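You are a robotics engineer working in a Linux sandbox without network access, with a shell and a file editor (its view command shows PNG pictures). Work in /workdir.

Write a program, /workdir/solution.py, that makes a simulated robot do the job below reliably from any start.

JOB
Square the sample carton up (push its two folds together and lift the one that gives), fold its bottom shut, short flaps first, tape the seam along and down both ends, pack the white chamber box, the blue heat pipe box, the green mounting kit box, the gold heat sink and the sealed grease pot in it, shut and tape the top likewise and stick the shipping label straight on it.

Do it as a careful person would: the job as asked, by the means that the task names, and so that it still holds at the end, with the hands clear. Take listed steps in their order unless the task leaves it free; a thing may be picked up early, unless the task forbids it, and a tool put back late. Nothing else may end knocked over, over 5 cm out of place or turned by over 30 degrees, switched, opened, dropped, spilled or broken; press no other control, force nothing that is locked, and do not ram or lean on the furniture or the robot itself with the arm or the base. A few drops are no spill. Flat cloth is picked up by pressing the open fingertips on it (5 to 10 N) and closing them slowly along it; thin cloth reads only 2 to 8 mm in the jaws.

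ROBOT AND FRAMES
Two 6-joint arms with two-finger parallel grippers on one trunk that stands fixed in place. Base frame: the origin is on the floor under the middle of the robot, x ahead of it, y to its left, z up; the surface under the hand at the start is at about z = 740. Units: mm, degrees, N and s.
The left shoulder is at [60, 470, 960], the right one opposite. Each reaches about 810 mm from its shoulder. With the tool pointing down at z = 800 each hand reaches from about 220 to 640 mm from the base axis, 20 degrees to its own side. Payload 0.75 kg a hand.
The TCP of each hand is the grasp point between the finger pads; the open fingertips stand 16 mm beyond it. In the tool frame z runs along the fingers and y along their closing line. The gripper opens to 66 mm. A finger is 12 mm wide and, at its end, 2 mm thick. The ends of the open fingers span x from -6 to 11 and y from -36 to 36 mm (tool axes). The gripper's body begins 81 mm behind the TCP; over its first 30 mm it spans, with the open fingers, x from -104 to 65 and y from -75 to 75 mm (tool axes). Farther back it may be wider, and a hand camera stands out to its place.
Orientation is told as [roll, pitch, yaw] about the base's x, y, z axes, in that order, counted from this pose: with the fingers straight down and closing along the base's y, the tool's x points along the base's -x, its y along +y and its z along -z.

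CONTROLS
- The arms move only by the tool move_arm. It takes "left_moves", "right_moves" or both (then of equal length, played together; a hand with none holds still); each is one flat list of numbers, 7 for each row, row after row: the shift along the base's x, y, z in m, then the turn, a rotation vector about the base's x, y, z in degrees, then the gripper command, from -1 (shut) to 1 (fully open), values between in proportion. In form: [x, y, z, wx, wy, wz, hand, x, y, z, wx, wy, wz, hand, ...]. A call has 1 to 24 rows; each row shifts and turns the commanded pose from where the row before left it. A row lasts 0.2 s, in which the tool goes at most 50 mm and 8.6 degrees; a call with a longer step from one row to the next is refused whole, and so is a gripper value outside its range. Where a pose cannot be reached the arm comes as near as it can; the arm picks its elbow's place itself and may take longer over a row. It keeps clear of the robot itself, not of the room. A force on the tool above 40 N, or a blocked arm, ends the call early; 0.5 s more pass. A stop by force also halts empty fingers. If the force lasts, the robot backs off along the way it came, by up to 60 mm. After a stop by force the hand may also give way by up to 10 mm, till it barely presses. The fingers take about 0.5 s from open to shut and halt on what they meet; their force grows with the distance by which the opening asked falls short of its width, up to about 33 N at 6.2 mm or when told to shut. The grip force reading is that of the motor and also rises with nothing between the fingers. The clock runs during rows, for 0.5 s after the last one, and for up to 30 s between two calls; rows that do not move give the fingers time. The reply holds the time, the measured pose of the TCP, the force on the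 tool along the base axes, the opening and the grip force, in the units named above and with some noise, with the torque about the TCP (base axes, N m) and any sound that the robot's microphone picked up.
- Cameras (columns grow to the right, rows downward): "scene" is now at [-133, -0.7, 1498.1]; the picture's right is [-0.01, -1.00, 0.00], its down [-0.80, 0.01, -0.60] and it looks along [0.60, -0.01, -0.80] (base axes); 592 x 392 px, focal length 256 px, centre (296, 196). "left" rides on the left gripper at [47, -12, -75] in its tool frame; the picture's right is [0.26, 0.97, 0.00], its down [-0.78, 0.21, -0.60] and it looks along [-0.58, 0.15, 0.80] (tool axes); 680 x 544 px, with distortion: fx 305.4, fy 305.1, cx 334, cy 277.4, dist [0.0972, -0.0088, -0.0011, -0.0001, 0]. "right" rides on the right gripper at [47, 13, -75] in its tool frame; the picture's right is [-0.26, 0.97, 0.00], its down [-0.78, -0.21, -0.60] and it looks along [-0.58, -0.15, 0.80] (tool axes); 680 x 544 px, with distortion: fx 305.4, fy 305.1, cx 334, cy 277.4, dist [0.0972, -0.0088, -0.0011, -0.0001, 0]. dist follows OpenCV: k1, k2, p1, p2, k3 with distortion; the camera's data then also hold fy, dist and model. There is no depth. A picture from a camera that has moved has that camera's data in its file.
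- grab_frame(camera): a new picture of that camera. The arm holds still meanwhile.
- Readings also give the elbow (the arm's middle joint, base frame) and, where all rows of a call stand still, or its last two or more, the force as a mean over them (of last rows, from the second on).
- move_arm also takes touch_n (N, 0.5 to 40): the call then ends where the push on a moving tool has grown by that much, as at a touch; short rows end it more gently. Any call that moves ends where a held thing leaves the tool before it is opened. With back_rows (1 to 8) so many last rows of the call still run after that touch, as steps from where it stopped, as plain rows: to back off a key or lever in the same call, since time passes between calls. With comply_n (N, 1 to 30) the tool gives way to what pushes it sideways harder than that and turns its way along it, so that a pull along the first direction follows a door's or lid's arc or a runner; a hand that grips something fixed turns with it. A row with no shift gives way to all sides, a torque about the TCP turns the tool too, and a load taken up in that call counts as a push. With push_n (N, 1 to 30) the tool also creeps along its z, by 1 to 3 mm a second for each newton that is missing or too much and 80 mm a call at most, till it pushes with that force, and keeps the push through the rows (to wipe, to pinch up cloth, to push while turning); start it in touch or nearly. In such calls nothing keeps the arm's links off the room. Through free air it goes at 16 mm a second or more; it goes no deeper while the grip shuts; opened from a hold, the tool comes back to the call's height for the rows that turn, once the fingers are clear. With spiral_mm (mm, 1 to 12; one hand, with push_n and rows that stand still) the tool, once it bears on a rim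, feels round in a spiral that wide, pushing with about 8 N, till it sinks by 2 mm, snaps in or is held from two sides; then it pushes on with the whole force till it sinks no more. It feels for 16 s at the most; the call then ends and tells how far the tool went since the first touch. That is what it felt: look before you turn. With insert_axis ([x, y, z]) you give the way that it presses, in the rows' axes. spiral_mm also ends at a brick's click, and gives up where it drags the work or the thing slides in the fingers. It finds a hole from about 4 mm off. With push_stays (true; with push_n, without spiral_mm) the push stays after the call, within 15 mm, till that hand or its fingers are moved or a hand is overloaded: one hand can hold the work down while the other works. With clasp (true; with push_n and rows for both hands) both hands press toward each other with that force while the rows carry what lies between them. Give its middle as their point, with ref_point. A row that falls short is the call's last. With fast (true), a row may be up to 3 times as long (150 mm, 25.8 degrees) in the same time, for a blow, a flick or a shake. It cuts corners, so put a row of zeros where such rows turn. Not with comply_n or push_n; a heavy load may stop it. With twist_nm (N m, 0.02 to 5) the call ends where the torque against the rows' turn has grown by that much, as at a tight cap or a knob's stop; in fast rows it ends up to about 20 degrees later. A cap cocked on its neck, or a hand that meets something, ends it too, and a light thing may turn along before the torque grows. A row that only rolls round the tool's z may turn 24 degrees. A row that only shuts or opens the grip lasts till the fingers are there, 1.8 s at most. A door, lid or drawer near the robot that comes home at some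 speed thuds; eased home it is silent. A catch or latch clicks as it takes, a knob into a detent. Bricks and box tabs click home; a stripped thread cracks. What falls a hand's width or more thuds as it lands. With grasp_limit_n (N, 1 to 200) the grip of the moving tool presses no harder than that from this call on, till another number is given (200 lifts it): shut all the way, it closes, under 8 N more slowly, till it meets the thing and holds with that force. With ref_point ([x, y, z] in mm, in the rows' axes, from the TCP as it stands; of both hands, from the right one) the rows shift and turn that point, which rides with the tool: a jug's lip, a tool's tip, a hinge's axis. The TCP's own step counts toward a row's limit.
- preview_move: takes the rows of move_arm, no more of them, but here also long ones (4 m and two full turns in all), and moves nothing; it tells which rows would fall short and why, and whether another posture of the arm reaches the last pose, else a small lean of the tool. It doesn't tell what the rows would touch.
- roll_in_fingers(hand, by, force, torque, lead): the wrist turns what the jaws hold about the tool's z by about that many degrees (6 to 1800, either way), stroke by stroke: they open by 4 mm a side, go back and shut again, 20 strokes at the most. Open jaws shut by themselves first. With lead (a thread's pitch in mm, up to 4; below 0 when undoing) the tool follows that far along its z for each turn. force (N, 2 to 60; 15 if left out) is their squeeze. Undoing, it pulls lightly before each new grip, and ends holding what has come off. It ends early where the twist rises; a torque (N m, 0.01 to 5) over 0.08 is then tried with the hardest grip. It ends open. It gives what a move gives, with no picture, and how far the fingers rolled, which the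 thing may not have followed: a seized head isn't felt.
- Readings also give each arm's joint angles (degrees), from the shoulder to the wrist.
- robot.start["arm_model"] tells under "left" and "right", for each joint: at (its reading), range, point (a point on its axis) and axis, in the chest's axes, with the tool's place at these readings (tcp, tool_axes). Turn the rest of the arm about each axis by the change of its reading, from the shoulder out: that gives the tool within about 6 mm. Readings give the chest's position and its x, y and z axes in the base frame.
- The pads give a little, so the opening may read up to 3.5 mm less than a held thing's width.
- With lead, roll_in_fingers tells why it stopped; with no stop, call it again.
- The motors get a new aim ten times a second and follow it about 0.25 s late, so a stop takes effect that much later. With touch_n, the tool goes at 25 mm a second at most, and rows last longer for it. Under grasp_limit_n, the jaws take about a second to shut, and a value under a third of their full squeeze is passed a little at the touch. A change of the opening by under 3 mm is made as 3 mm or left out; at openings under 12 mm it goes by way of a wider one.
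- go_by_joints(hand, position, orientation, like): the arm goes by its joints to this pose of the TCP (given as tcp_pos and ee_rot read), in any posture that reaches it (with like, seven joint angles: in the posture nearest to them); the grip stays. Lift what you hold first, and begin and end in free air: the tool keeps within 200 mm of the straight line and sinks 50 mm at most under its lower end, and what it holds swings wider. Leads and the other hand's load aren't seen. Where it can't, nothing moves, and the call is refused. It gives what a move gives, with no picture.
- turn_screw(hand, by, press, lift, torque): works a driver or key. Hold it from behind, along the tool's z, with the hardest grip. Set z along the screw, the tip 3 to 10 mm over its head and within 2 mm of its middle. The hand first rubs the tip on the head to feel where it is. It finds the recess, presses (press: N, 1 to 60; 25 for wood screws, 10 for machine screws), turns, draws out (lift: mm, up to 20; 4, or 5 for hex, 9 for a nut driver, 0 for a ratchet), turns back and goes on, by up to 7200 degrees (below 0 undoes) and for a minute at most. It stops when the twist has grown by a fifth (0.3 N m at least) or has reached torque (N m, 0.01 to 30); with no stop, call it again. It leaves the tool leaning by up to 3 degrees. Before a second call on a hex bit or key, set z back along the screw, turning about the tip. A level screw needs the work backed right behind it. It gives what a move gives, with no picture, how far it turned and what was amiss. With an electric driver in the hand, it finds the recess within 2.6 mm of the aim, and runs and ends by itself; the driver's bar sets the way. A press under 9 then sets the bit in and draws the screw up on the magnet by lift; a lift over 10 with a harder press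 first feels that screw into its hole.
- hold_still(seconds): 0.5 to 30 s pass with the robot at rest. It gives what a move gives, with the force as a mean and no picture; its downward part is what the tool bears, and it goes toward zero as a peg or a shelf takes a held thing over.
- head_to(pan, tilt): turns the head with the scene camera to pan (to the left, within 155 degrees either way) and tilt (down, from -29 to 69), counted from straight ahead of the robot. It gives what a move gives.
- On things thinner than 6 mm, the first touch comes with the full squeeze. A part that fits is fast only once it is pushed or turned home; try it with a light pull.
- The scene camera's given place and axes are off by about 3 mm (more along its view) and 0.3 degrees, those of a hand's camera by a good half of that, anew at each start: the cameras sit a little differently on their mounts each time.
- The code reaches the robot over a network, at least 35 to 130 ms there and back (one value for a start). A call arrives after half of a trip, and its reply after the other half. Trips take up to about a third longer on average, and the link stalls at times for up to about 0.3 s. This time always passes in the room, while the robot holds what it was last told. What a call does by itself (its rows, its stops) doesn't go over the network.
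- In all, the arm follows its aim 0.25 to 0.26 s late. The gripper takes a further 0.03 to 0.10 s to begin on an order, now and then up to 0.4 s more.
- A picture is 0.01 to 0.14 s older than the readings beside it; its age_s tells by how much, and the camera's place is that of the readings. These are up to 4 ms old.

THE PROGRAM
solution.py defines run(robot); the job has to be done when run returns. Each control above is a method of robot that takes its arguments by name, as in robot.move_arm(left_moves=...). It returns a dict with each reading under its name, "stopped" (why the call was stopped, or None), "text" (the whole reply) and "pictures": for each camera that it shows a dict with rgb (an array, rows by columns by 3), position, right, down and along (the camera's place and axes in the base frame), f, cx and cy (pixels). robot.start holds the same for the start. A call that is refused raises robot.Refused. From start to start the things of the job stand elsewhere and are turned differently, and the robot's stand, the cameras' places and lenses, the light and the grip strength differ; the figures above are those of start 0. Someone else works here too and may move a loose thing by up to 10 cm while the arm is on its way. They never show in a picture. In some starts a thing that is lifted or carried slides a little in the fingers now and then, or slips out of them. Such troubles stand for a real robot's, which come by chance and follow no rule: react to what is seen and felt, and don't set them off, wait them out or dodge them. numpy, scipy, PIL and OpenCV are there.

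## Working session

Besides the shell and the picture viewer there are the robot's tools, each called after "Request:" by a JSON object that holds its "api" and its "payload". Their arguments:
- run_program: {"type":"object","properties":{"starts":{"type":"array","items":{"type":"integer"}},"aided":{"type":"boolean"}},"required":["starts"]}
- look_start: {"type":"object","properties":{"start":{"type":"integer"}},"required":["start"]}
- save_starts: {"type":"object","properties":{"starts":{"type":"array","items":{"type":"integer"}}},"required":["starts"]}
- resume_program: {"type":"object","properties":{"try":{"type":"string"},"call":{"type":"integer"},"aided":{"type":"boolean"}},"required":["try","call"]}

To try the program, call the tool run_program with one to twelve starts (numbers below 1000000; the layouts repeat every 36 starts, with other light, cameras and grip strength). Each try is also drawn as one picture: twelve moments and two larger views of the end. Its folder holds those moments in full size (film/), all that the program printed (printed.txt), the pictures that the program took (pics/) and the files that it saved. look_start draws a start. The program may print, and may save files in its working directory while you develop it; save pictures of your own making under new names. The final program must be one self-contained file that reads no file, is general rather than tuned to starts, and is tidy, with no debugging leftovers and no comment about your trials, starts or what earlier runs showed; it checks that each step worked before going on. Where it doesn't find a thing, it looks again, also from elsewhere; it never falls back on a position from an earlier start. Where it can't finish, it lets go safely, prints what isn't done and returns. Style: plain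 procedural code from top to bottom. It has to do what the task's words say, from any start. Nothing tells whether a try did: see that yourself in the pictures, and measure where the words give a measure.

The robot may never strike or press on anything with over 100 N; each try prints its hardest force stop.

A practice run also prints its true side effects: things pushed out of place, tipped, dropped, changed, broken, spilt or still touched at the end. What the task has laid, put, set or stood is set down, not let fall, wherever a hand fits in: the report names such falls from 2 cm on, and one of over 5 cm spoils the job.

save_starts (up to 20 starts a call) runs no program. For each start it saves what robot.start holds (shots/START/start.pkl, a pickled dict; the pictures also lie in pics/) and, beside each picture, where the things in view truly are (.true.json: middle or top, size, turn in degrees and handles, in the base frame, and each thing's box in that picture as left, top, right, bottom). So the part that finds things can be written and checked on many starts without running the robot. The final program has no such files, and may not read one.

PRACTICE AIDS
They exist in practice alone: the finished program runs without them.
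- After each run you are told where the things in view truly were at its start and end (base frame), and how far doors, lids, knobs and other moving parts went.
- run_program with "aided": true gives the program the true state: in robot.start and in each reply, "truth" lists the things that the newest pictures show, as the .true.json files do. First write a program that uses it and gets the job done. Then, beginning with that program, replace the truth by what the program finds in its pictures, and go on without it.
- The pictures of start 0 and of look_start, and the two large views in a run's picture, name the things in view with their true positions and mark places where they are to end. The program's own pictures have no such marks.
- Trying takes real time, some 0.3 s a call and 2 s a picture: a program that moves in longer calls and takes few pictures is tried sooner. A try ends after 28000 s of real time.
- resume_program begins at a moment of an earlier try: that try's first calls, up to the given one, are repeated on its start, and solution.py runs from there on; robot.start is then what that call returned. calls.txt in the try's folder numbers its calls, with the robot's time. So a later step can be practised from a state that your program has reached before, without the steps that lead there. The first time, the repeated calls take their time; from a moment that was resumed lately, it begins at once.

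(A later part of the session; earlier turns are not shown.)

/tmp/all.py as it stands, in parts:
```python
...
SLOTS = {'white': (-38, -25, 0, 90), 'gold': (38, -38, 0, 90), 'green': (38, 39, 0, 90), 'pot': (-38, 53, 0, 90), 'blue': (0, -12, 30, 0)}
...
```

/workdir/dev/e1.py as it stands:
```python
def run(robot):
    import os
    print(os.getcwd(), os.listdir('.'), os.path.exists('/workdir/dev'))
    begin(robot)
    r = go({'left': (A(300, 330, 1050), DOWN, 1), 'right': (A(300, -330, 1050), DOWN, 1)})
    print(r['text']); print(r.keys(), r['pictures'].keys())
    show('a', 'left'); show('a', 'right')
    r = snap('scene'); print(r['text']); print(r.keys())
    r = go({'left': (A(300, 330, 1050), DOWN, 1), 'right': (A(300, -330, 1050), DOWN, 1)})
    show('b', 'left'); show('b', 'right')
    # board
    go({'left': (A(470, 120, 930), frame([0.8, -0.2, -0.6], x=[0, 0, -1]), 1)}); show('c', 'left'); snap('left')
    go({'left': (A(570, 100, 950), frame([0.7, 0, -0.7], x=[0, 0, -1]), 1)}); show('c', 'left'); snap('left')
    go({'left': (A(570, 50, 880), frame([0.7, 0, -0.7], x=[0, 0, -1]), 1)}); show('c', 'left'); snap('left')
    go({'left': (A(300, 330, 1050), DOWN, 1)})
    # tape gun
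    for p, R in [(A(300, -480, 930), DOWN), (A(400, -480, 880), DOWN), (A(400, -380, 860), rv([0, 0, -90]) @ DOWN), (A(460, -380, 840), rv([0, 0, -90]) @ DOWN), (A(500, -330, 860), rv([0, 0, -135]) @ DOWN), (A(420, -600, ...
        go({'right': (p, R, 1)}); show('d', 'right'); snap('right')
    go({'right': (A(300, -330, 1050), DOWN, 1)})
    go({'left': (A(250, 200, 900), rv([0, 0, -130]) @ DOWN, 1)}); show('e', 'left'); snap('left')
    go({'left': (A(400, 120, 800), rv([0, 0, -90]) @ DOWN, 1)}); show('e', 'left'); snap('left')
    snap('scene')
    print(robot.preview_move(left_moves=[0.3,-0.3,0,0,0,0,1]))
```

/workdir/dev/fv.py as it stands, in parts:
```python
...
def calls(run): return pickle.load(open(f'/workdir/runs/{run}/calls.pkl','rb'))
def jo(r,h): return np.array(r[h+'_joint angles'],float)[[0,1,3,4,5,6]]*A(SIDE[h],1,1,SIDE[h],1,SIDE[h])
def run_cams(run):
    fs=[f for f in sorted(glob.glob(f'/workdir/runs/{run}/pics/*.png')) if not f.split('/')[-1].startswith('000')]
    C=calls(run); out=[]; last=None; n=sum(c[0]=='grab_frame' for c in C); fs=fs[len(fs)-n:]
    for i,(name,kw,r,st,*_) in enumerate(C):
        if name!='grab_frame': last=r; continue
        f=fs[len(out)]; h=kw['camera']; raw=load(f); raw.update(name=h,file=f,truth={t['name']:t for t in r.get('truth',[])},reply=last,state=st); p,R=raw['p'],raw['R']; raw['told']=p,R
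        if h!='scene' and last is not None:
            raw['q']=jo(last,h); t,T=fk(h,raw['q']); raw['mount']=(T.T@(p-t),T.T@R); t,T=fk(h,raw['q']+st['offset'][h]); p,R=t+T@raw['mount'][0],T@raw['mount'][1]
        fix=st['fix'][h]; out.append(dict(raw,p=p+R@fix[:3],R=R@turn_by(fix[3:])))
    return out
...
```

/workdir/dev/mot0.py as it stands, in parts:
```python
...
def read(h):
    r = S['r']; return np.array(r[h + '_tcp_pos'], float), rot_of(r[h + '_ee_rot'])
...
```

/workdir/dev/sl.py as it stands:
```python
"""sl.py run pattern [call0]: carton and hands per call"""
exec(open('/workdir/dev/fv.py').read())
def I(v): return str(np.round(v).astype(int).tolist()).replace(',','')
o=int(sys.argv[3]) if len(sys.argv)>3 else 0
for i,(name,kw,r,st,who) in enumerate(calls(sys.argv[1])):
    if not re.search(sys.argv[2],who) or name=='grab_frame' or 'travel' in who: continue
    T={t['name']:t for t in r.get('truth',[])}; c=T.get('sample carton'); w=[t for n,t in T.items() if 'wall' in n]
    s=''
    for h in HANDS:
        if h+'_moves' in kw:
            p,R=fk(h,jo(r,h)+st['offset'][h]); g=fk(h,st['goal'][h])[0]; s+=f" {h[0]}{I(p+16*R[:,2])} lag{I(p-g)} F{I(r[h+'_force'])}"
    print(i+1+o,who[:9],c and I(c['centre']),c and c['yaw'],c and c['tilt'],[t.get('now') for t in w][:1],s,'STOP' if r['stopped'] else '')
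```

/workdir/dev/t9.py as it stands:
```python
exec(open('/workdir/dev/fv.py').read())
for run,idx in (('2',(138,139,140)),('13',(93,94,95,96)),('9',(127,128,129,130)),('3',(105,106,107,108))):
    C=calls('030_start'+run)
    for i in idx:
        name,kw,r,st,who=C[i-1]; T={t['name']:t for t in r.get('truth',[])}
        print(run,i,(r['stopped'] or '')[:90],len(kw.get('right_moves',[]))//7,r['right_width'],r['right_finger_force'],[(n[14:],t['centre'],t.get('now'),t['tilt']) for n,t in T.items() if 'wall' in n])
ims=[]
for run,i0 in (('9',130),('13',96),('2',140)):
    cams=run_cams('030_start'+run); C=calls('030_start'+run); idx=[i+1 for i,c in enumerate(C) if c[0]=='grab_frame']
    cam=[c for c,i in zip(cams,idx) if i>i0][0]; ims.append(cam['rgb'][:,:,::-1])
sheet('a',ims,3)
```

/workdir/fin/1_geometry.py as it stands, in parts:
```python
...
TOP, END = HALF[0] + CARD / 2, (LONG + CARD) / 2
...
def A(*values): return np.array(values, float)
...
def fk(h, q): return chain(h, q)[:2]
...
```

View /workdir/v/a.png

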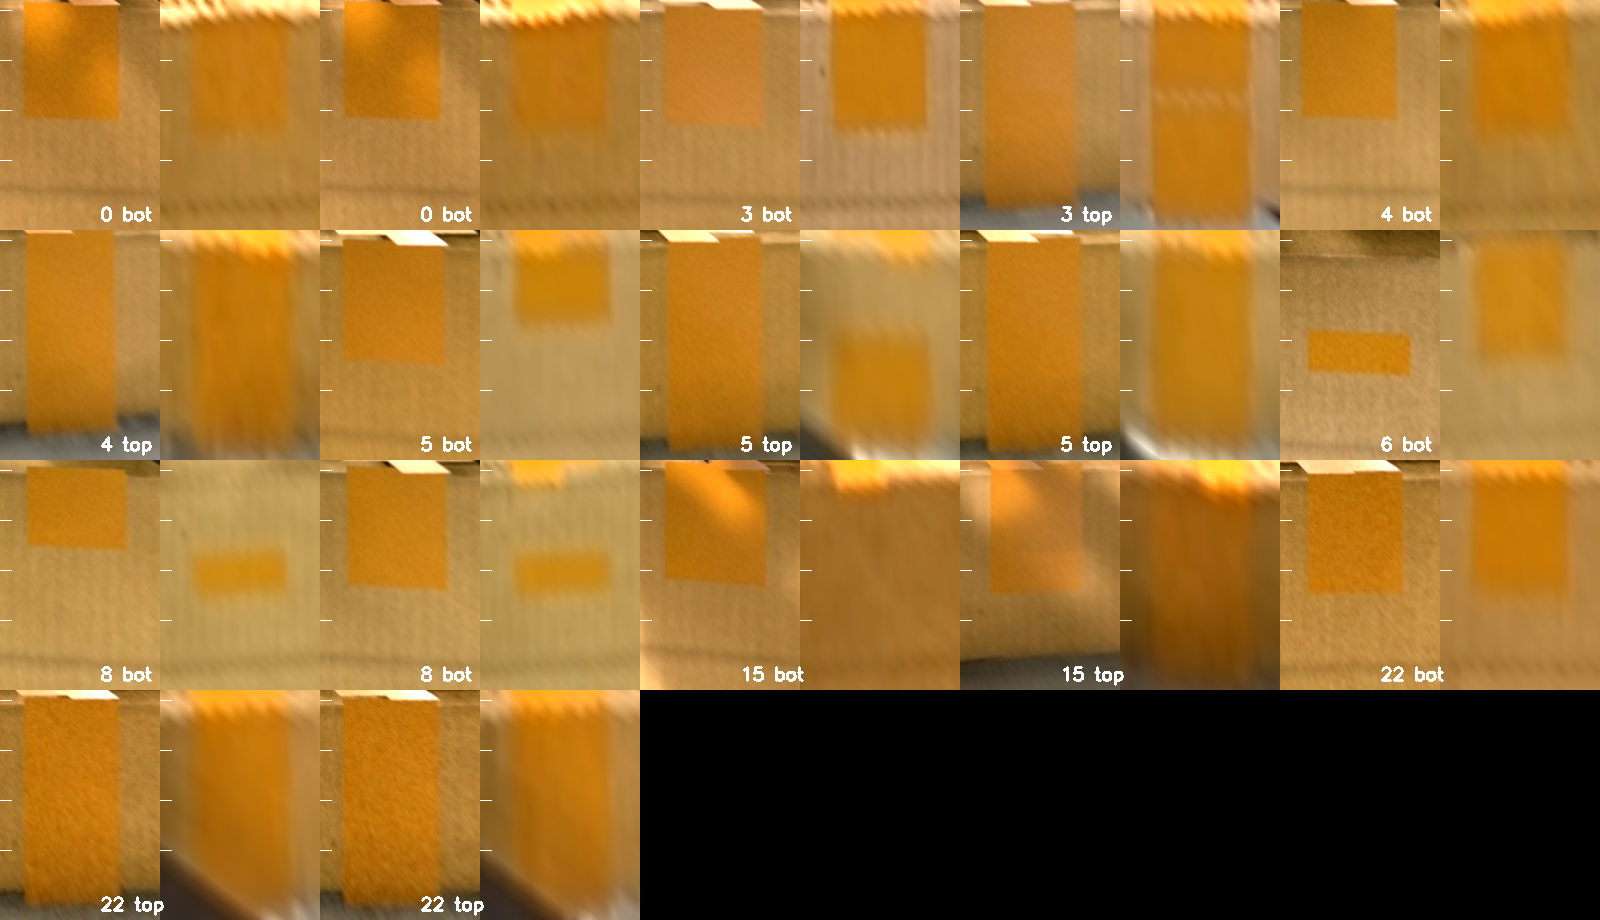

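```bash
cd /workdir && sed -i "s/,t\['tilt'\]) for/) for/" dev/t9.py && python3 dev/t9.py
```

```text
2 138  3 42.1 8.3 [('left wall', [362.0, 14.0, 775.0], 20.5), ('back wall', [360.0, -186.0, 805.0], 159.5)]
2 139 stopped in row 7 (right hand): the force on the tool passed its limit at 42 N (the reading 11 50.5 0.3 [('left wall', [365.0, 40.0, 811.0], 47.9), ('back wall', [367.0, -139.0, 875.0], 132.1)]
2 140 stopped in row 5 (right hand): the force on the tool passed its limit at 52 N (the reading 13 40.7 0.3 [('left wall', [367.0, 47.0, 816.0], 54.2), ('back wall', [369.0, -125.0, 884.0], 125.8)]
13 93  3 44.3 9.9 [('right wall', [355.0, -75.0, 784.0], 2.0), ('left wall', [356.0, 164.0, 759.0], 2.0), ('back wall', [355.0, -39.0, 786.0], 178.0)]
13 94 stopped in row 11 (right hand): the force on the tool passed its limit at 41 N (the readin 11 41.2 7.5 [('right wall', [366.0, -21.0, 907.0], 19.1), ('back wall', [365.0, 29.0, 918.0], 160.9), ('left wall', [359.0, 199.0, 808.0], 19.1)]
13 95  5 43.6 10.2 [('right wall', [363.0, -23.0, 903.0], 21.4), ('back wall', [362.0, 30.0, 918.0], 158.6), ('left wall', [358.0, 200.0, 809.0], 21.4)]
13 96 stopped in row 7 (right hand): the held thing left the tool; the commanded pose is now the 0 40.1 0.1 [('right wall', [338.0, 30.0, 880.0], 6.6), ('back wall', [338.0, 68.0, 878.0], 173.4), ('left wall', [335.0, 252.0, 788.0], 6.6)]
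9 127  11 37.8 0.0 [('left wall', [366.0, 86.0, 837.0], 86.8), ('back wall', [364.0, -44.0, 919.0], 93.2)]
9 128  0 37.8 0.2 [('back wall', [362.0, -42.0, 915.0], 95.0), ('left wall', [362.0, 87.0, 829.0], 85.0)]
9 129  24 39.7 0.1 [('back wall', [360.0, 71.0, 865.0], 45.0), ('left wall', [359.0, 132.0, 802.0], 135.0)]
9 130  11 39.9 0.0 [('back wall', [352.0, -61.0, 935.0], 82.9), ('left wall', [348.0, 22.0, 822.0], 97.1)]
3 105  11 38.2 0.1 [('left wall', [385.0, 195.0, 837.0], 89.0), ('right wall', [392.0, -48.0, 828.0], 89.0), ('back wall', [388.0, 69.0, 919.0], 91.0)]
3 106  0 38.2 0.0 [('right wall', [392.0, -47.0, 828.0], 87.2), ('back wall', [387.0, 70.0, 915.0], 92.8), ('left wall', [382.0, 196.0, 829.0], 87.2)]
3 107  24 39.5 0.2 [('right wall', [391.0, 5.0, 805.0], 135.0), ('back wall', [381.0, 186.0, 865.0], 45.0), ('left wall', [378.0, 247.0, 802.0], 135.0)]
3 108  11 39.5 0.1 [('back wall', [387.0, 51.0, 915.0], 94.3), ('right wall', [393.0, -64.0, 828.0], 85.7), ('left wall', [380.0, 179.0, 829.0], 85.7)]
```

View /workdir/v/a.png

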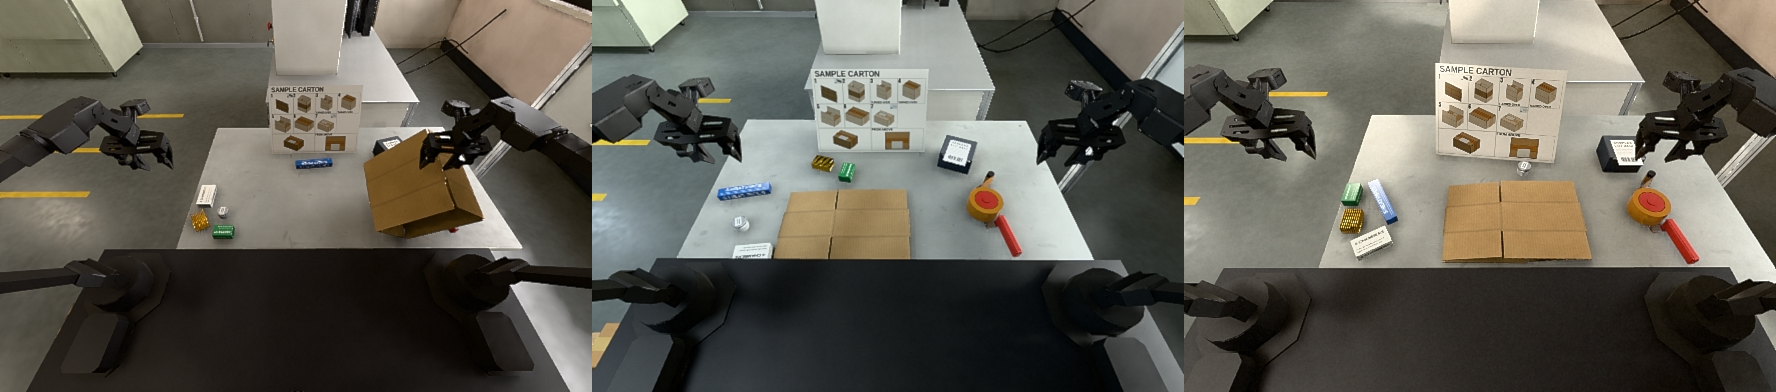

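```bash
cd /workdir && for s in 0 3 4 5 15 22; do echo "# $s"; python3 dev/sl.py 030_start$s 'clasp' | cut -c1-170 | grep -v "lag\[-\?[0-3] -\?[0-3] -\?[0-3]\].*lag\[-\?[0-3] -\?[0-3] -\?[0-3]\]"; done; grep -A14 "== turn_over" runs/030_start0/log.txt | cut -c1-200;  grep STOP runs/030_start*/log.txt | sed 's/runs.030_//; s/.log.txt//; s/stopped in//; s/the force on the tool passed its limit at/F/' | cut -c1-120
```

```text
# 0
127 clasp<sta [375 -79 742] -91.0 0 [88.6]  l[379 42 859] lag[14 15 0] F[-9 33 9] r[367 -205 859] lag[5 -13 0] F[-9 -31 10] 
128 clasp<sta [283 -4 878] -88.0 90 [89.6]  l[391 123 873] lag[9 13 -3] F[-8 22 7] r[395 -123 877] lag[12 -14 1] F[-6 -24 9] 
256 clasp<tur [328 -124 876] -25.0 90 [91.6]  l[402 36 862] lag[19 18 1] F[-4 28 7] r[326 -129 862] lag[3 -6 0] F[-14 -27 14] 
257 clasp<tur [329 -79 936] 154.0 88 [91.6]  l[411 73 954] lag[36 -2 136] F[12 11 -7] r[325 -84 955] lag[14 -26 136] F[-9 -16 -8] 
258 clasp<tur [309 -55 792] 156.0 90 [91.6]  l[397 98 816] lag[22 23 1] F[4 0 -4] r[308 -60 824] lag[-4 -2 9] F[1 0 -2] STOP
259 clasp<tur [309 -55 792] 156.0 90 [91.6]  l[394 99 813] lag[18 24 -2] F[-5 4 1] r[308 -61 822] lag[-4 -2 7] F[1 0 2] STOP
# 3
114 clasp<sta [398 63 742] -87.0 0 [86.1]  l[396 177 860] lag[10 15 1] F[-11 32 9] r[409 -73 857] lag[14 -17 -2] F[-8 -34 10] 
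115 clasp<sta [305 3 878] -87.0 90 [84.9]  l[422 123 877] lag[10 14 1] F[-9 22 8] r[426 -126 875] lag[13 -17 -1] F[-6 -20 7] 
193 clasp<tur [348 -125 876] -24.0 90 [91.1]  l[426 38 861] lag[20 22 0] F[-6 29 7] r[351 -134 861] lag[4 -9 -1] F[-16 -30 12] 
194 clasp<tur [353 -79 937] 157.0 89 [91.1]  l[440 77 955] lag[36 2 136] F[5 17 -5] r[357 -86 954] lag[15 -28 135] F[-9 -19 -7] 
195 clasp<tur [326 -54 792] 155.0 89 [91.1]  l[424 97 814] lag[19 21 -1] F[-4 20 4] r[337 -65 805] lag[-5 -6 -9] F[-11 -20 8] 
# 4
124 clasp<sta [376 16 742] -87.0 0 [86.0]  l[368 132 859] lag[10 14 0] F[-11 34 11] r[379 -115 860] lag[9 -15 1] F[-8 -35 10] 
125 clasp<sta [284 2 877] -88.0 90 [85.6]  l[391 121 872] lag[8 12 -4] F[-8 26 8] r[394 -124 874] lag[11 -15 -2] F[-6 -26 7] 
126 clasp<sta [278 1 876] -89.0 90 [86.6]  l[383 169 943] lag[1 -1 -4] F[8 -3 -6] r[381 -171 946] lag[-1 -2 -1] F[8 3 -6] 
202 clasp<tur [324 -121 876] -27.0 90 [91.5]  l[403 37 862] lag[17 18 0] F[-4 27 7] r[320 -126 861] lag[0 -6 0] F[-13 -26 11] 
203 clasp<tur [330 -78 931] 155.0 88 [91.5]  l[409 76 950] lag[35 1 131] F[17 9 -6] r[324 -83 955] lag[12 -25 136] F[-10 -18 -8] 
204 clasp<tur [316 -63 792] 153.0 87 [91.5]  l[393 93 815] lag[17 18 0] F[-1 18 6] r[303 -64 806] lag[-8 -5 -9] F[-10 -18 8] 
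# 5
121 clasp<sta [371 19 742] -87.0 0 [87.5]  l[365 136 858] lag[9 14 -1] F[-7 36 9] r[379 -113 860] lag[10 -17 1] F[-6 -36 9] 
122 clasp<sta [279 0 876] -90.0 90 [90.9]  l[395 124 875] lag[12 15 -1] F[-7 29 9] r[395 -125 879] lag[12 -16 2] F[-7 -25 12] 
200 clasp<tur [321 -117 876] -27.0 90 [88.2]  l[405 37 860] lag[18 18 -1] F[-4 25 6] r[323 -124 861] lag[2 -6 -1] F[-12 -24 15] 
201 clasp<tur [313 -69 930] 150.0 88 [88.2]  l[411 73 954] lag[37 -2 135] F[16 9 -6] r[322 -80 951] lag[10 -22 133] F[-10 -16 -9] 
202 clasp<tur [305 -61 792] 155.0 90 [88.2]  l[395 90 824] lag[20 15 9] F[-3 23 16] r[304 -65 805] lag[-8 -6 -10] F[-12 -22 8] 
# 15
146 clasp<sta [366 -28 742] -89.0 0 [86.4]  l[363 83 858] lag[9 14 -1] F[-10 36 10] r[364 -162 858] lag[5 -13 -1] F[-8 -35 11] 
147 clasp<sta [282 1 876] -89.0 90 [90.2]  l[392 122 873] lag[9 13 -3] F[-9 23 8] r[395 -123 876] lag[12 -14 -1] F[-6 -26 10] 
227 clasp<tur [323 -120 876] -23.0 90 [92.3]  l[394 37 861] lag[15 18 0] F[-6 28 7] r[323 -129 861] lag[4 -7 -1] F[-13 -29 11] 
228 clasp<tur [327 -74 934] 155.0 88 [92.3]  l[409 73 955] lag[34 -2 136] F[8 13 -7] r[325 -82 954] lag[14 -24 135] F[-10 -17 -7] 
229 clasp<tur [326 -65 792] 156.0 90 [92.3]  l[395 89 834] lag[20 14 19] F[-5 21 21] r[306 -64 806] lag[-6 -5 -9] F[-11 -20 9] 
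# 22
123 clasp<sta [365 72 742] -88.0 0 [87.9]  l[364 192 858] lag[9 17 -1] F[0 0 1] r[372 -59 859] lag[13 -15 0] F[2 0 0] STOP
124 clasp<sta [367 72 742] -88.0 0 [87.6]  l[366 192 858] lag[11 17 -1] F[0 -1 1] r[374 -60 859] lag[15 -16 0] F[0 -1 0] STOP
135 clasp<sta [377 69 742] -88.0 0 [87.5]  l[373 188 857] lag[7 16 -2] F[-8 32 7] r[384 -61 859] lag[11 -15 0] F[-9 -36 10] 
136 clasp<sta [277 0 876] -90.0 90 [91.5]  l[396 126 877] lag[13 17 1] F[-7 27 8] r[392 -123 876] lag[9 -14 -1] F[-9 -25 11] 
137 clasp<sta [275 0 876] -90.0 90 [90.7]  l[383 171 950] lag[1 1 4] F[8 -1 -6] r[383 -169 945] lag[1 0 -2] F[8 1 -5] 
217 clasp<tur [315 -124 876] -26.0 90 [90.4]  l[395 36 861] lag[16 18 -1] F[0 27 6] r[316 -129 861] lag[-1 -8 -1] F[-15 -30 13] 
218 clasp<tur [314 -74 938] 153.0 88 [90.4]  l[408 75 957] lag[34 0 138] F[11 14 -6] r[322 -83 954] lag[10 -25 135] F[-11 -19 -6] 
219 clasp<tur [302 -61 792] 155.0 90 [90.4]  l[393 93 824] lag[18 17 9] F[-4 22 14] r[305 -65 804] lag[-7 -6 -11] F[-11 -20 7] 
220 clasp<tur [299 -63 792] 156.0 90 [90.4]  l[396 126 950] lag[-2 0 3] F[-2 0 -5] r[289 -111 951] lag[1 -2 4] F[-2 -1 -7] 
251 == turn_over 531 cpu 42
253 carton [352 -52 -23 89] [88 87] 0.95 err [-1 2 1] 1 [90 90 90 90]
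258 STOP stopped in row 13 (right hand): the force on the tool passed its limit at 4 clasp<turn_over<_run_code
259 STOP stopped in row 5 (right hand): the force on the tool passed its limit at 40 clasp<turn_over<_run_code
259 TROUBLE stopped in row 5 (right hand): the force on the tool passed its limit at 40 N (the readings are from after the stop); the commanded pose is now the measured one @ play<track<clasp<turn_ove
263 STOP stopped in row 3 (right hand): the force on the tool passed its limit at 40 let_go<_run_code<_run_module_as_main
264 STOP stopped in row 4 (right hand): the force on the tool passed its limit at 40 let_go<_run_code<_run_module_as_main
264 LETGO stopped in row 4 (right hand): the force on the tool passed its limit at 40 N (the readings are from after the stop); the commanded pose is now the measured one
264 TROUBLE the right hand finds no free way @ route<route_path<travel<park<overview<see_carton<turn_over
265 STOP stopped in row 3 (right hand): the force on the tool passed its limit at 46 let_go<_run_code<_run_module_as_main
266 STOP stopped in row 4 (right hand): the force on the tool passed its limit at 48 let_go<_run_code<_run_module_as_main
266 LETGO stopped in row 4 (right hand): the force on the tool passed its limit at 48 N (the readings are from after the stop); the commanded pose is now the measured one
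266 GAVE UP
start0:258 STOP  row 13 (right hand): F 4 clasp<turn_over<_run_code
start0:259 STOP  row 5 (right hand): F 40 clasp<turn_over<_run_code
start0:263 STOP  row 3 (right hand): F 40 let_go<_run_code<_run_module_as_main
start0:264 STOP  row 4 (right hand): F 40 let_go<_run_code<_run_module_as_main
start0:265 STOP  row 3 (right hand): F 46 let_go<_run_code<_run_module_as_main
start0:266 STOP  row 4 (right hand): F 48 let_go<_run_code<_run_module_as_main
start13:94 STOP  row 11 (right hand): F 4 square_up<_run_code<_run_module_as_main
start13:96 STOP  row 7 (right hand): the held thing left the tool; the commanded  square_up<_run_code<_run_module_as_mai
start15:81 STOP  row 3 (left hand): F 40  set_down<move_good<set_aside
start15:82 STOP  row 1 (left hand): F 40  set_down<move_good<set_aside
start15:108 STOP  row 3 (left hand): F 40  set_down<move_good<set_aside
start15:378 STOP  row 5 (right hand): F 40 roll<up_far_end<lay_tape
start15:397 STOP  row 1 (right hand): F 49 jaws<put_gun<let_go
start2:139 STOP  row 7 (right hand): F 42 square_up<_run_code<_run_module_as_main
start2:140 STOP  row 5 (right hand): F 52 square_up<_run_code<_run_module_as_main
start22:123 STOP  row 7 (right hand): F 40 clasp<stand_up<_run_code
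start22:124 STOP  row 3 (right hand): F 41 clasp<stand_up<_run_code
start3:62 STOP  row 4 (left hand): the held thing left the tool; the commanded p move_good<set_aside<clear_table
```

```bash
cd /workdir && cat > dev/t9.py <<'E'
exec(open('/workdir/dev/fv.py').read())
def I(v): return str(np.round(v).astype(int).tolist()).replace(',','')
C=calls(sys.argv[1]); h=sys.argv[4]
for i in range(int(sys.argv[2]),int(sys.argv[3])+1):
    name,kw,r,st,who=C[i-1]
    if name=='grab_frame': continue
    p,R=fk(h,jo(r,h)+st['offset'][h]); print(i,who[:22],I(jo(r,h)),I(p),np.round(R[:,2],2),'goal',I(fk(h,st['goal'][h])[0]),'F',I(r[h+'_force']),r[h+'_width'],(r['stopped'] or '')[:28], [l for l in r['text'].splitlines() if l.startswith('heard')])
E
python3 dev/t9.py 030_start0 256 266 right; python3 dev/t9.py 030_start3 193 196 right; echo; python3 dev/t9.py 030_start15 76 86 left;  python3 dev/t9.py 030_start3 57 66 left; ls runs/030_start0/film; cat runs/030_start0/printed.txt | tail -5
```

```text
256 clasp<turn_over<_run_c [34 28 142 144 71 37] [321 -144 865] [ 0.3  0.9 -0.2] goal [318 -138 864] F [-14 -27 14] 65.9  []
257 clasp<turn_over<_run_c [37 16 136 137 63 -88] [322 -99 956] [ 0.2  1.  -0.1] goal [308 -74 820] F [-9 -16 -8] 65.9  []
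258 clasp<turn_over<_run_c [45 34 132 149 61 -140] [305 -75 829] [ 0.2  0.9 -0.3] goal [308 -74 820] F [1 0 -2] 65.9 stopped in row 13 (right han []
259 clasp<turn_over<_run_c [45 34 132 149 60 -141] [305 -75 827] [ 0.2  0.9 -0.3] goal [308 -74 820] F [1 0 2] 65.9 stopped in row 5 (right hand []
260 let_go<_run_code<_run_ [45 38 131 150 62 -142] [306 -76 810] [ 0.2  0.9 -0.3] goal [305 -75 812] F [-6 -7 9] 65.9  []
261 let_go<_run_code<_run_ [45 41 130 151 64 -143] [306 -76 795] [ 0.2  0.9 -0.3] goal [305 -75 797] F [-3 -4 8] 65.7  []
262 let_go<_run_code<_run_ [45 44 129 151 66 -144] [306 -76 780] [ 0.2  0.9 -0.3] goal [305 -75 782] F [-3 -4 6] 65.7  []
263 let_go<_run_code<_run_ [45 45 128 151 68 -146] [308 -75 780] [ 0.2  0.9 -0.3] goal [305 -75 767] F [-4 -5 7] 64.4 stopped in row 3 (right hand []
264 let_go<_run_code<_run_ [45 45 128 151 68 -147] [308 -74 779] [ 0.2  0.9 -0.3] goal [305 -75 767] F [-3 -4 6] 65.0 stopped in row 4 (right hand []
265 let_go<_run_code<_run_ [45 46 128 152 70 -149] [309 -74 779] [ 0.2  0.9 -0.2] goal [308 -74 764] F [-4 -4 6] 64.4 stopped in row 3 (right hand []
266 let_go<_run_code<_run_ [45 46 128 151 70 -149] [309 -72 780] [ 0.2  0.9 -0.2] goal [308 -74 764] F [-2 -3 4] 65.2 stopped in row 4 (right hand []
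193 clasp<turn_over<_run_c [30 29 139 138 69 36] [346 -149 863] [ 0.3  0.9 -0.2] goal [342 -140 864] F [-16 -30 12] 66.0  []
194 clasp<turn_over<_run_c [34 18 131 132 63 -88] [354 -102 955] [ 0.2  1.  -0.1] goal [338 -74 820] F [-9 -19 -7] 66.0  []
195 clasp<turn_over<_run_c [42 37 128 144 58 -142] [334 -80 811] [ 0.2  0.9 -0.3] goal [338 -74 820] F [-11 -20 8] 66.0  []
196 clasp<turn_over<_run_c [37 5 139 129 46 -123] [315 -126 949] [ 0.2  0.9 -0.3] goal [315 -123 952] F [5 4 -6] 66.0  []

76 move_good<set_aside<cl [-38 65 38 4 68 165] [553 91 767] [ 0.2 -0.1 -1. ] goal [551 90 765] F [-16 12 3] 56.0  []
77 jaws<move_good<set_asi [-38 65 38 4 68 165] [554 91 767] [ 0.2 -0.1 -1. ] goal [551 90 765] F [-6 4 4] 33.4  []
78 move_good<set_aside<cl [-38 60 35 4 76 165] [553 91 831] [ 0.1 -0.1 -1. ] goal [551 90 830] F [0 0 -7] 33.4  []
79 travel<move_good<set_a [-34 0 143 13 45 47] [258 371 825] [-0.   0.2 -1. ] goal [260 368 825] F [7 -5 -6] 33.4  []
80 set_down<move_good<set [-34 10 144 16 34 42] [258 371 779] [-0.   0.2 -1. ] goal [260 368 780] F [2 -1 3] 33.4  []
81 set_down<move_good<set [-34 13 144 18 32 40] [258 371 766] [-0.   0.2 -1. ] goal [260 368 762] F [-1 -2 8] 33.4 stopped in row 3 (left hand) []
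82 set_down<move_good<set [-34 13 144 18 31 40] [258 371 766] [-0.   0.2 -1. ] goal [260 368 762] F [-1 -1 8] 33.4 stopped in row 1 (left hand) []
83 draw_back<let_go<_run_ [-34 0 143 13 45 46] [256 372 824] [-0.   0.2 -1. ] goal [258 371 826] F [0 0 -8] 33.4  []
84 travel<let_go<_run_cod [-38 60 37 4 74 165] [549 90 821] [ 0.1 -0.1 -1. ] goal [551 90 825] F [-17 14 -2] 33.4  []
85 set_down<let_go<_run_c [-38 64 40 4 68 165] [549 90 774] [ 0.2 -0.1 -1. ] goal [551 90 780] F [3 -3 2] 33.4  []
86 set_down<let_go<_run_c [-38 64 39 4 68 165] [551 89 772] [ 0.2 -0.1 -1. ] goal [551 90 762] F [-16 12 13] 33.4  []
57 travel<move_good<set_a [-33 12 118 -5 53 50] [343 268 846] [-0.  0. -1.] goal [345 268 847] F [1 0 5] 66.0  []
59 move_good<set_aside<cl [-33 20 120 -5 44 51] [345 270 793] [-0.  0. -1.] goal [346 268 793] F [2 0 4] 66.0  []
60 move_good<set_aside<cl [-33 24 120 -5 39 50] [346 269 767] [-0.  0. -1.] goal [346 268 767] F [0 -1 4] 66.0  []
61 jaws<move_good<set_asi [-33 24 120 -5 39 50] [346 269 767] [-0.  0. -1.] goal [346 268 767] F [1 -1 12] 55.6  []
62 move_good<set_aside<cl [-33 14 118 -5 50 50] [350 267 836] [ 0. -0. -1.] goal [346 268 832] F [2 -1 1] 0.0 stopped in row 4 (left hand) []
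63 jaws<let_go<_run_code [-33 14 118 -5 50 50] [350 266 836] [ 0. -0. -1.] goal [350 267 836] F [3 -1 1] 14.0  []
64 jaws<let_go<_run_code [-33 14 118 -5 50 50] [349 267 835] [ 0. -0. -1.] goal [350 267 836] F [4 0 1] 14.0  []
65 draw_back<let_go<_run_ [-33 7 114 -5 62 50] [349 267 895] [-0.  0. -1.] goal [350 267 896] F [0 1 -6] 14.0  []
66 travel<park<let_go [-18 -26 116 -5 78 -22] [320 374 1062] [ 0.2 -0.1 -1. ] goal [322 375 1064] F [6 -3 2] 66.0  []
00_0s.png
01_29s.png
02_70s.png
03_115s.png
04_168s.png
05_210s.png
06_270s.png
07_346s.png
08_414s.png
09_463s.png
10_527s.png
11_568s.png
```

View /workdir/runs/030_start0/film.png

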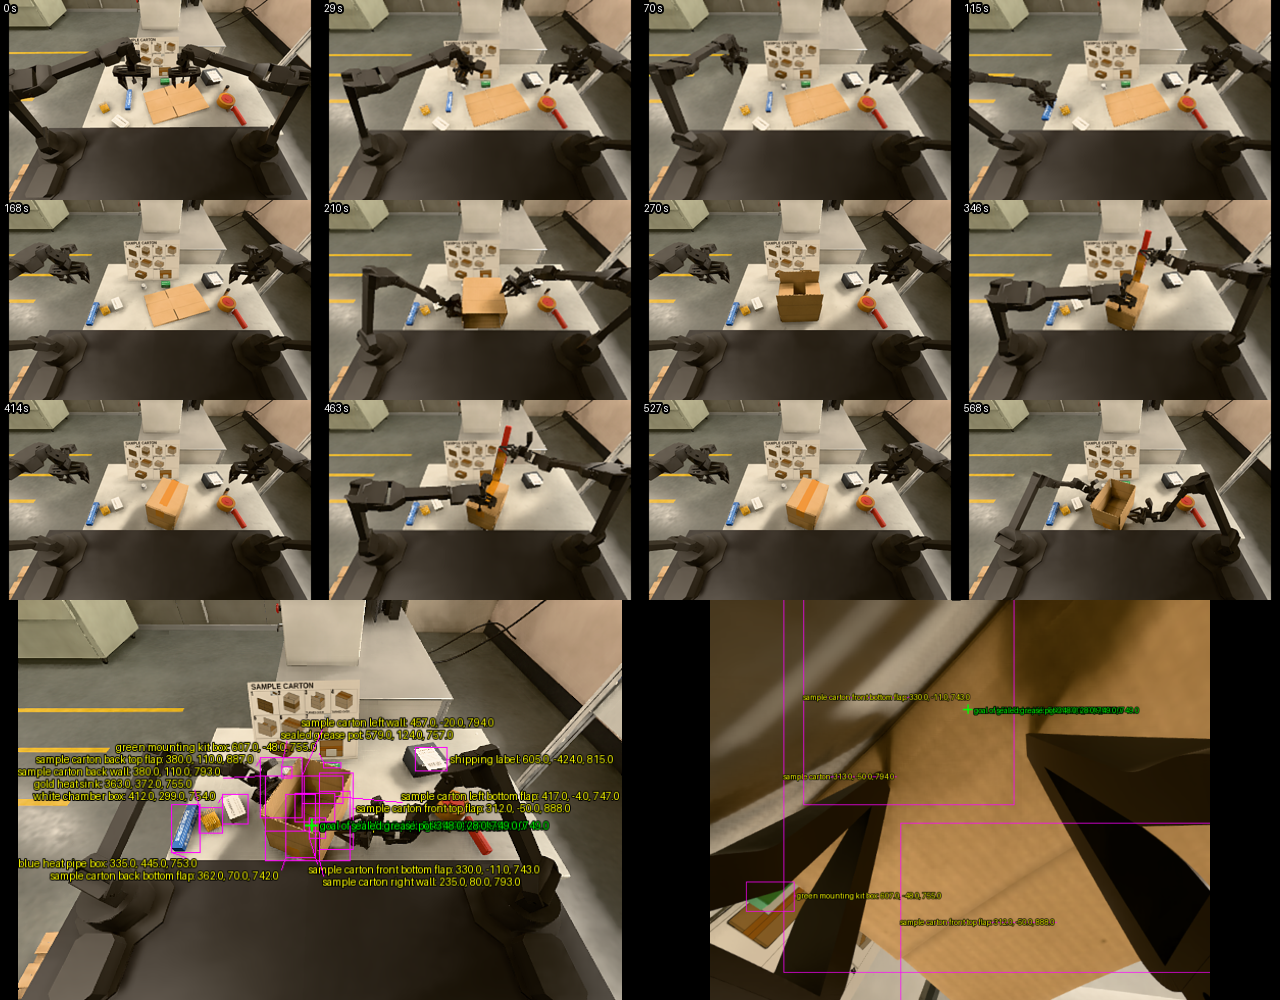

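```bash
cd /workdir && for s in 3 4 5 15 22; do echo "#$s"; sed -n '/== pack/,/== shut_top/p' runs/030_start$s/log.txt | grep -E "put|TROUBLE|see " | cut -c1-120; done; for s in 0 1 3 4 8; do echo "#$s"; sed -n '/== clear_table/,/== place_flat/p' runs/030_start$s/log.txt | cut -c1-130 | head -12; done
```

```text
#3
206 see white 1 [330 496 0] 0.86 err [10 1 -1]
215 put white left 5 [313 5 762] high 12 err [-7 -3 -1] 0 0
217 see gold 1 [597 233 131] 0.64 err [5 -2 -1]
226 put gold left -20 [376 -39 763] high 2.78 err [-6 -1 -1] 1 7
228 see green 1 [351 385 20] 0.89 err [7 1 -1]
238 put green left -5 [409 34 763] high 1.87 err [-7 3 -1] 1 8
240 see pot 1 [501 416 87] 0.77 err [9 -2 -1]
249 put pot left -5 [346 79 765] high 0.86 err [-6 0 -1] -59 0
251 see blue 1 [568 329 173] 0.65 err [6 -2 0]
260 put blue left -5 [353 2 791] high 2.3 err [-4 -1 -2] 0 1
#4
216 see white 1 [330 371 0] 0.97 err [-8 0 1]
225 put white left -5 [298 4 762] high -0.16 err [7 1 -1] -1 0
227 see gold 1 [332 471 0] 0.92 err [-6 1 0]
236 put gold left 10 [361 -41 763] high -0.29 err [8 0 -1] 0 0
245 see green 1 [541 184 37] 0.92 err [-6 1 0]
254 put green left 5 [395 32 763] high -2.45 err [9 4 -1] 0 0
257 see pot 1 [455 426 104] 0.84 err [-7 2 1]
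266 put pot left -5 [332 78 765] high 11 err [15 -1 -2] 21 9
268 see blue 1 [540 368 73] 0.68 err [-6 0 0]
277 put blue left 0 [338 1 791] high -0.63 err [6 -2 -2] -1 1
#5
214 see white 1 [585 273 0] 0.98 err [0 -3 0]
224 put white left 5 [291 7 762] high -5 err [-4 5 -1] -1 0
226 see gold 1 [330 471 1] 0.89 err [1 -2 1]
235 put gold left 10 [354 -37 763] high -1.16 err [-1 4 -1] 0 8
237 see green 1 [438 467 90] 0.91 err [2 -3 0]
246 put green left 5 [387 36 763] high -1.87 err [1 6 -1] 1 0
248 see pot 1 [592 161 156] 0.85 err [1 -1 -1]
257 put pot left -10 [324 81 765] high -0.59 err [-3 4 -1] 0 0
260 see blue 1 [355 372 1] 0.68 err [0 -2 0]
269 put blue left 0 [331 4 791] high -1.57 err [-4 4 -2] 0 1
#15
240 see white 1 [359 387 129] 0.81 err [2 -4 -1]
250 put white left -5 [305 -2 762] high -1.51 err [1 7 -1] 0 0
252 see gold 1 [455 426 120] 0.63 err [0 -4 -1]
261 put gold left -20 [369 -45 763] high -0.11 err [1 4 -1] 0 7
264 see green 1 [589 -97 14] 0.69 err [-5 -6 -1]
273 put green right -20 [401 29 763] high -0.84 err [4 1 -1] 0 0
276 see pot 1 [443 246 142] 0.89 err [0 -5 -1]
285 put pot left -5 [337 72 765] high 15 err [13 -2 -2] 38 9
287 see blue 1 [257 374 90] 0.61 err [2 -2 -1]
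296 put blue left -10 [345 -4 791] high 2.42 err [1 6 -2] 1 1
#22
230 see white 1 [433 373 90] 0.78 err [1 0 0]
239 put white left -5 [289 4 762] high 5 err [-2 0 -1] 0 0
241 see gold 1 [331 473 90] 0.74 err [1 1 -1]
250 put gold left -15 [353 -40 763] high 1.23 err [-1 -1 -1] 0 0
252 see green 1 [330 373 0] 0.92 err [2 0 0]
262 put green left -5 [386 33 763] high 0.77 err [-1 1 -1] 0 0
264 see pot 1 [426 479 150] 0.84 err [1 0 -1]
273 put pot left -5 [323 78 765] high 14 err [1 -2 -1] 18 0
276 see blue 1 [555 120 83] 0.56 err [2 0 0]
285 put blue left -25 [330 1 791] high 1.24 err [-3 0 -2] 0 1
#0
56 == clear_table 83 cpu 19
60 see blue 1 [427 217 3] 0.65 err [-6 1 0]
69 put blue left 0 [335 445 753] high -1.95 err [0 0 0] 1 0
72 see white 1 [446 -365 10] 0.55 err [196 -608 -44]
75 TROUBLE the grip missed the white thing @ move_good<set_aside<clear_table
83 seek white 2 [246 243 54] 1.12 err [-4 0 0]
85 see white 1 [244 242 55] 0.96 err [-6 -1 1]
94 put white left 0 [410 295 754] high -0.34 err [2 4 0] -1 0
94 == place_flat 164 cpu 24
#1
57 == clear_table 83 cpu 19
60 see white 1 [239 274 117] 0.94 err [-2 -5 0]
60 JUMPED white chamber box [241 279 754] [309 323 754] move_good<set_aside<clear_table
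62 TEXT left hand out of reach, approached as far as the arm can: row 2 (row 2: the arm would meet the robot's body; short by 9.0 
63 TEXT left hand out of reach, approached as far as the arm can: row 1 (row 1: the arm would meet the robot's body; short by 9.0 
63 TROUBLE a pose was out of reach @ play<track<move_good<set_aside<clear_table
70 see white 1 [246 280 126] 0.29 err [-63 -43 9]
70 TROUBLE the white is not where it was @ close_look<move_good<set_aside<clear_table
74 GAVE UP
#3
55 == clear_table 80 cpu 18
58 see white 1 [346 270 93] 0.96 err [6 1 0]
62 STOP stopped in row 4 (left hand): the held thing left the tool; the commanded p move_good<set_aside<clear_table
62 TROUBLE stopped in row 4 (left hand): the held thing left the tool; the commanded pose is now the measured one @ play<track<mov
71 seek white 2 [349 269 93] 1.76 err [5 1 0]
73 see white 1 [350 268 93] 0.96 err [6 0 0]
82 put white left 0 [335 495 754] high -1.71 err [-15 0 0] 1 0
82 == place_flat 133 cpu 21
#4
60 == clear_table 99 cpu 20
62 see gold 1 [479 213 55] 0.91 err [-7 0 1]
71 put gold left 0 [335 470 755] high -0.59 err [3 0 0] 0 0
71 JUMPED white chamber box [278 203 754] [358 192 754] travel<move_good<set_aside
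73 see white 1 [283 211 84] 0.26 err [-75 19 1]
73 TROUBLE the white is not where it was @ close_look<move_good<set_aside<clear_table
81 seek white 2 [353 194 83] 1.21 err [-5 2 0]
83 see white 1 [351 191 84] 0.98 err [-7 -1 1]
92 put white left 0 [335 370 754] high -0.91 err [3 1 0] -1 0
92 == place_flat 158 cpu 25
#8
57 == clear_table 85 cpu 19
60 see white 1 [331 366 151] 0.98 err [2 -2 0]
69 put white left 0 [335 470 754] high -0.56 err [-10 2 0] 1 0
71 see gold 1 [349 252 82] 0.89 err [2 -2 0]
80 put gold left 0 [335 370 755] high -1.5 err [-4 2 0] 1 0
82 see blue 1 [575 139 68] 0.61 err [1 -9 0]
91 put blue left -25 [540 50 753] high 0.66 err [0 7 0] -7 0
93 see blue 1 [542 50 83] 0.57 err [2 -7 0]
94 TROUBLE the left hand cannot reach [542.  52. 767.] @ solve<track<move_good<set_aside<clear_table
100 see blue 1 [541 47 83] 0.54 err [1 -10 0]
110 put blue left -35 [460 445 753] high -0.58 err [-4 -3 0] 0 0
110 == place_flat 191 cpu 25
```

```bash
cd /workdir && cat > dev/t10.py <<'E'
exec(open('/workdir/dev/fv.py').read())
def I(v): return str(np.round(v).astype(int).tolist()).replace(',','')
for run in sys.argv[1:]:
    C=calls(run); n=0
    for i,(name,kw,r,st,who) in enumerate(C):
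        if who.startswith('jaws<set_down<move_good') and st['carton'][0][2]<800 and st['carton'][1][2,2]>.9:
            name,kw,r,st,who=C[i-1]; h='left' if 'left_moves' in kw else 'right'; p,R=fk(h,jo(r,h)+st['offset'][h]); g=fk(h,st['goal'][h])[0]; cp,cR,_=st['carton']
            T={t['name']:t for t in r.get('truth',[])}; nm=list(SLOTS)[n]; n+=1; t=[v for k,v in T.items() if nm in k]; c=T.get('sample carton')
            cc=min((A(*c['centre'])+k*86*cR[:,1] for k in (-1,1)),key=lambda v:np.linalg.norm(v-cp)) if c else cp
            print(run[9:],i,nm,h[0],'tcp',I(cR.T@(p-cp)+A(0,0,TOP)),'lag',I(cR.T@(p-g)),'cam side',I(10*cR.T@R[:,0]),'F',I(cR.T@A(*r[h+'_force'])),'thing',t and (I(cR.T@(A(*t[0]['centre'])-cc)+A(0,0,TOP)),t[0]['tilt']),'c',c and I(cR.T@(cc-cp)),[round(T.get(f'sample carton {w} top flap',{}).get('now',999)) for w in ('front','back','left','right')])
E
python3 dev/t10.py 030_start{3,4,5,15,22}
```

```text
3 213 white l tcp [-39 -25 46] lag [-1 -2 14] cam side [0 -10 1] F [-15 9 21] thing ('[-44 -30 22]', 0) c [1 -1 -1] [-44, 999, 999, 0]
3 224 gold l tcp [38 -40 42] lag [0 0 6] cam side [0 9 -3] F [-13 7 8] thing ('[34 -41 23]', 0) c [1 -1 -1] [-44, 999, 0, 999]
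3 236 green l tcp [38 44 40] lag [0 1 5] cam side [0 -10 -1] F [-9 3 9] thing ('[32 41 23]', 1) c [1 -1 -1] [999, -53, 0, 999]
3 247 pot l tcp [-38 58 42] lag [0 0 4] cam side [0 -10 -1] F [-7 6 12] thing ('[-46 60 25]', 0) c [3 -7 -1] [999, -60, 999, 0]
3 258 blue l tcp [0 -13 66] lag [-1 -1 5] cam side [-10 0 -1] F [-11 5 8] thing ('[-6 -8 51]', 1) c [3 -7 -1] [-44, 999, 999, 999]
4 223 white l tcp [-38 -29 35] lag [0 -1 3] cam side [0 10 -1] F [-2 1 6] thing ('[-39 -23 23]', 1) c [8 1 -1] [-47, 999, 999, 0]
4 234 gold l tcp [39 -35 37] lag [1 1 3] cam side [0 -10 2] F [0 1 6] thing ('[38 -36 24]', 1) c [8 1 -1] [-45, 999, 0, 999]
4 252 green l tcp [38 42 35] lag [0 3 1] cam side [0 10 1] F [-6 4 4] thing ('[36 47 24]', 1) c [8 1 -1] [999, -45, 0, 999]
4 264 pot l tcp [-36 60 53] lag [2 3 14] cam side [0 -10 -1] F [-13 11 25] thing ('[-39 62 37]', 1) c [9 -2 -1] [999, -50, 999, 0]
4 275 blue l tcp [-4 -14 62] lag [0 -2 3] cam side [10 0 0] F [1 -1 6] thing ('[-2 -8 51]', 0) c [9 -3 -1] [-45, 999, 999, 999]
5 222 white l tcp [-43 -18 30] lag [-5 1 -2] cam side [0 -10 1] F [-8 7 2] thing ('[-47 -23 22]', 2) c [3 0 -1] [-45, 999, 999, 0]
5 233 gold l tcp [38 -36 36] lag [0 0 2] cam side [0 -10 2] F [-2 2 6] thing ('[34 -37 24]', 1) c [3 0 -1] [-45, 999, 0, 999]
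5 244 green l tcp [37 42 35] lag [-1 4 1] cam side [0 10 1] F [-12 9 6] thing ('[33 46 24]', 1) c [3 0 -1] [999, -46, 0, 999]
5 255 pot l tcp [-40 60 42] lag [-2 1 3] cam side [0 -10 -2] F [-8 5 10] thing ('[-46 58 25]', 1) c [3 0 -1] [999, -50, 999, 0]
5 267 blue l tcp [0 -11 61] lag [-4 1 2] cam side [-10 0 0] F [-9 7 5] thing ('[-9 -9 52]', 1) c [3 0 -1] [-45, 999, 999, 999]
15 248 white l tcp [-41 -28 34] lag [-3 2 2] cam side [0 10 -1] F [-10 8 7] thing ('[-47 -22 23]', 1) c [7 3 -1] [-47, 999, 999, 0]
15 259 gold l tcp [37 -39 38] lag [-1 1 3] cam side [0 9 -3] F [-13 8 6] thing ('[32 -39 23]', 0) c [7 3 -1] [-45, 999, 0, 999]
15 271 green r tcp [38 39 38] lag [0 -2 2] cam side [0 -9 -3] F [-3 -14 8] thing ('[34 40 23]', 1) c [7 3 -1] [999, -45, 0, 999]
15 283 pot l tcp [-36 60 56] lag [2 1 18] cam side [0 -10 -1] F [-17 12 27] thing ('[-48 61 42]', 1) c [12 0 -1] [999, -48, 999, 0]
15 294 blue l tcp [1 -11 66] lag [-2 1 5] cam side [-10 0 -2] F [-13 8 8] thing ('[-15 -4 50]', 1) c [14 -2 -1] [-44, 999, 999, 999]
22 237 white l tcp [-38 -29 41] lag [0 -1 8] cam side [0 10 -1] F [1 -1 18] thing ('[-38 -25 22]', 0) c [-2 -1 -1] [-46, 999, 999, 0]
22 248 gold l tcp [38 -41 39] lag [0 -1 4] cam side [0 10 -3] F [0 -1 7] thing ('[38 -40 23]', 1) c [-2 -1 -1] [-46, 999, 0, 999]
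22 260 green l tcp [38 44 39] lag [0 1 4] cam side [0 -10 -1] F [-14 9 11] thing ('[38 42 23]', 0) c [-2 -1 -1] [999, -54, 0, 999]
22 271 pot l tcp [-38 60 55] lag [0 2 16] cam side [0 -10 -1] F [-16 13 27] thing ('[-40 61 40]', 1) c [1 -6 -1] [999, -49, 999, 0]
22 283 blue l tcp [-2 -13 66] lag [-1 -1 4] cam side [-9 0 -4] F [-6 1 8] thing ('[-5 -5 51]', 0) c [2 -8 -1] [-46, 999, 999, 999]
```

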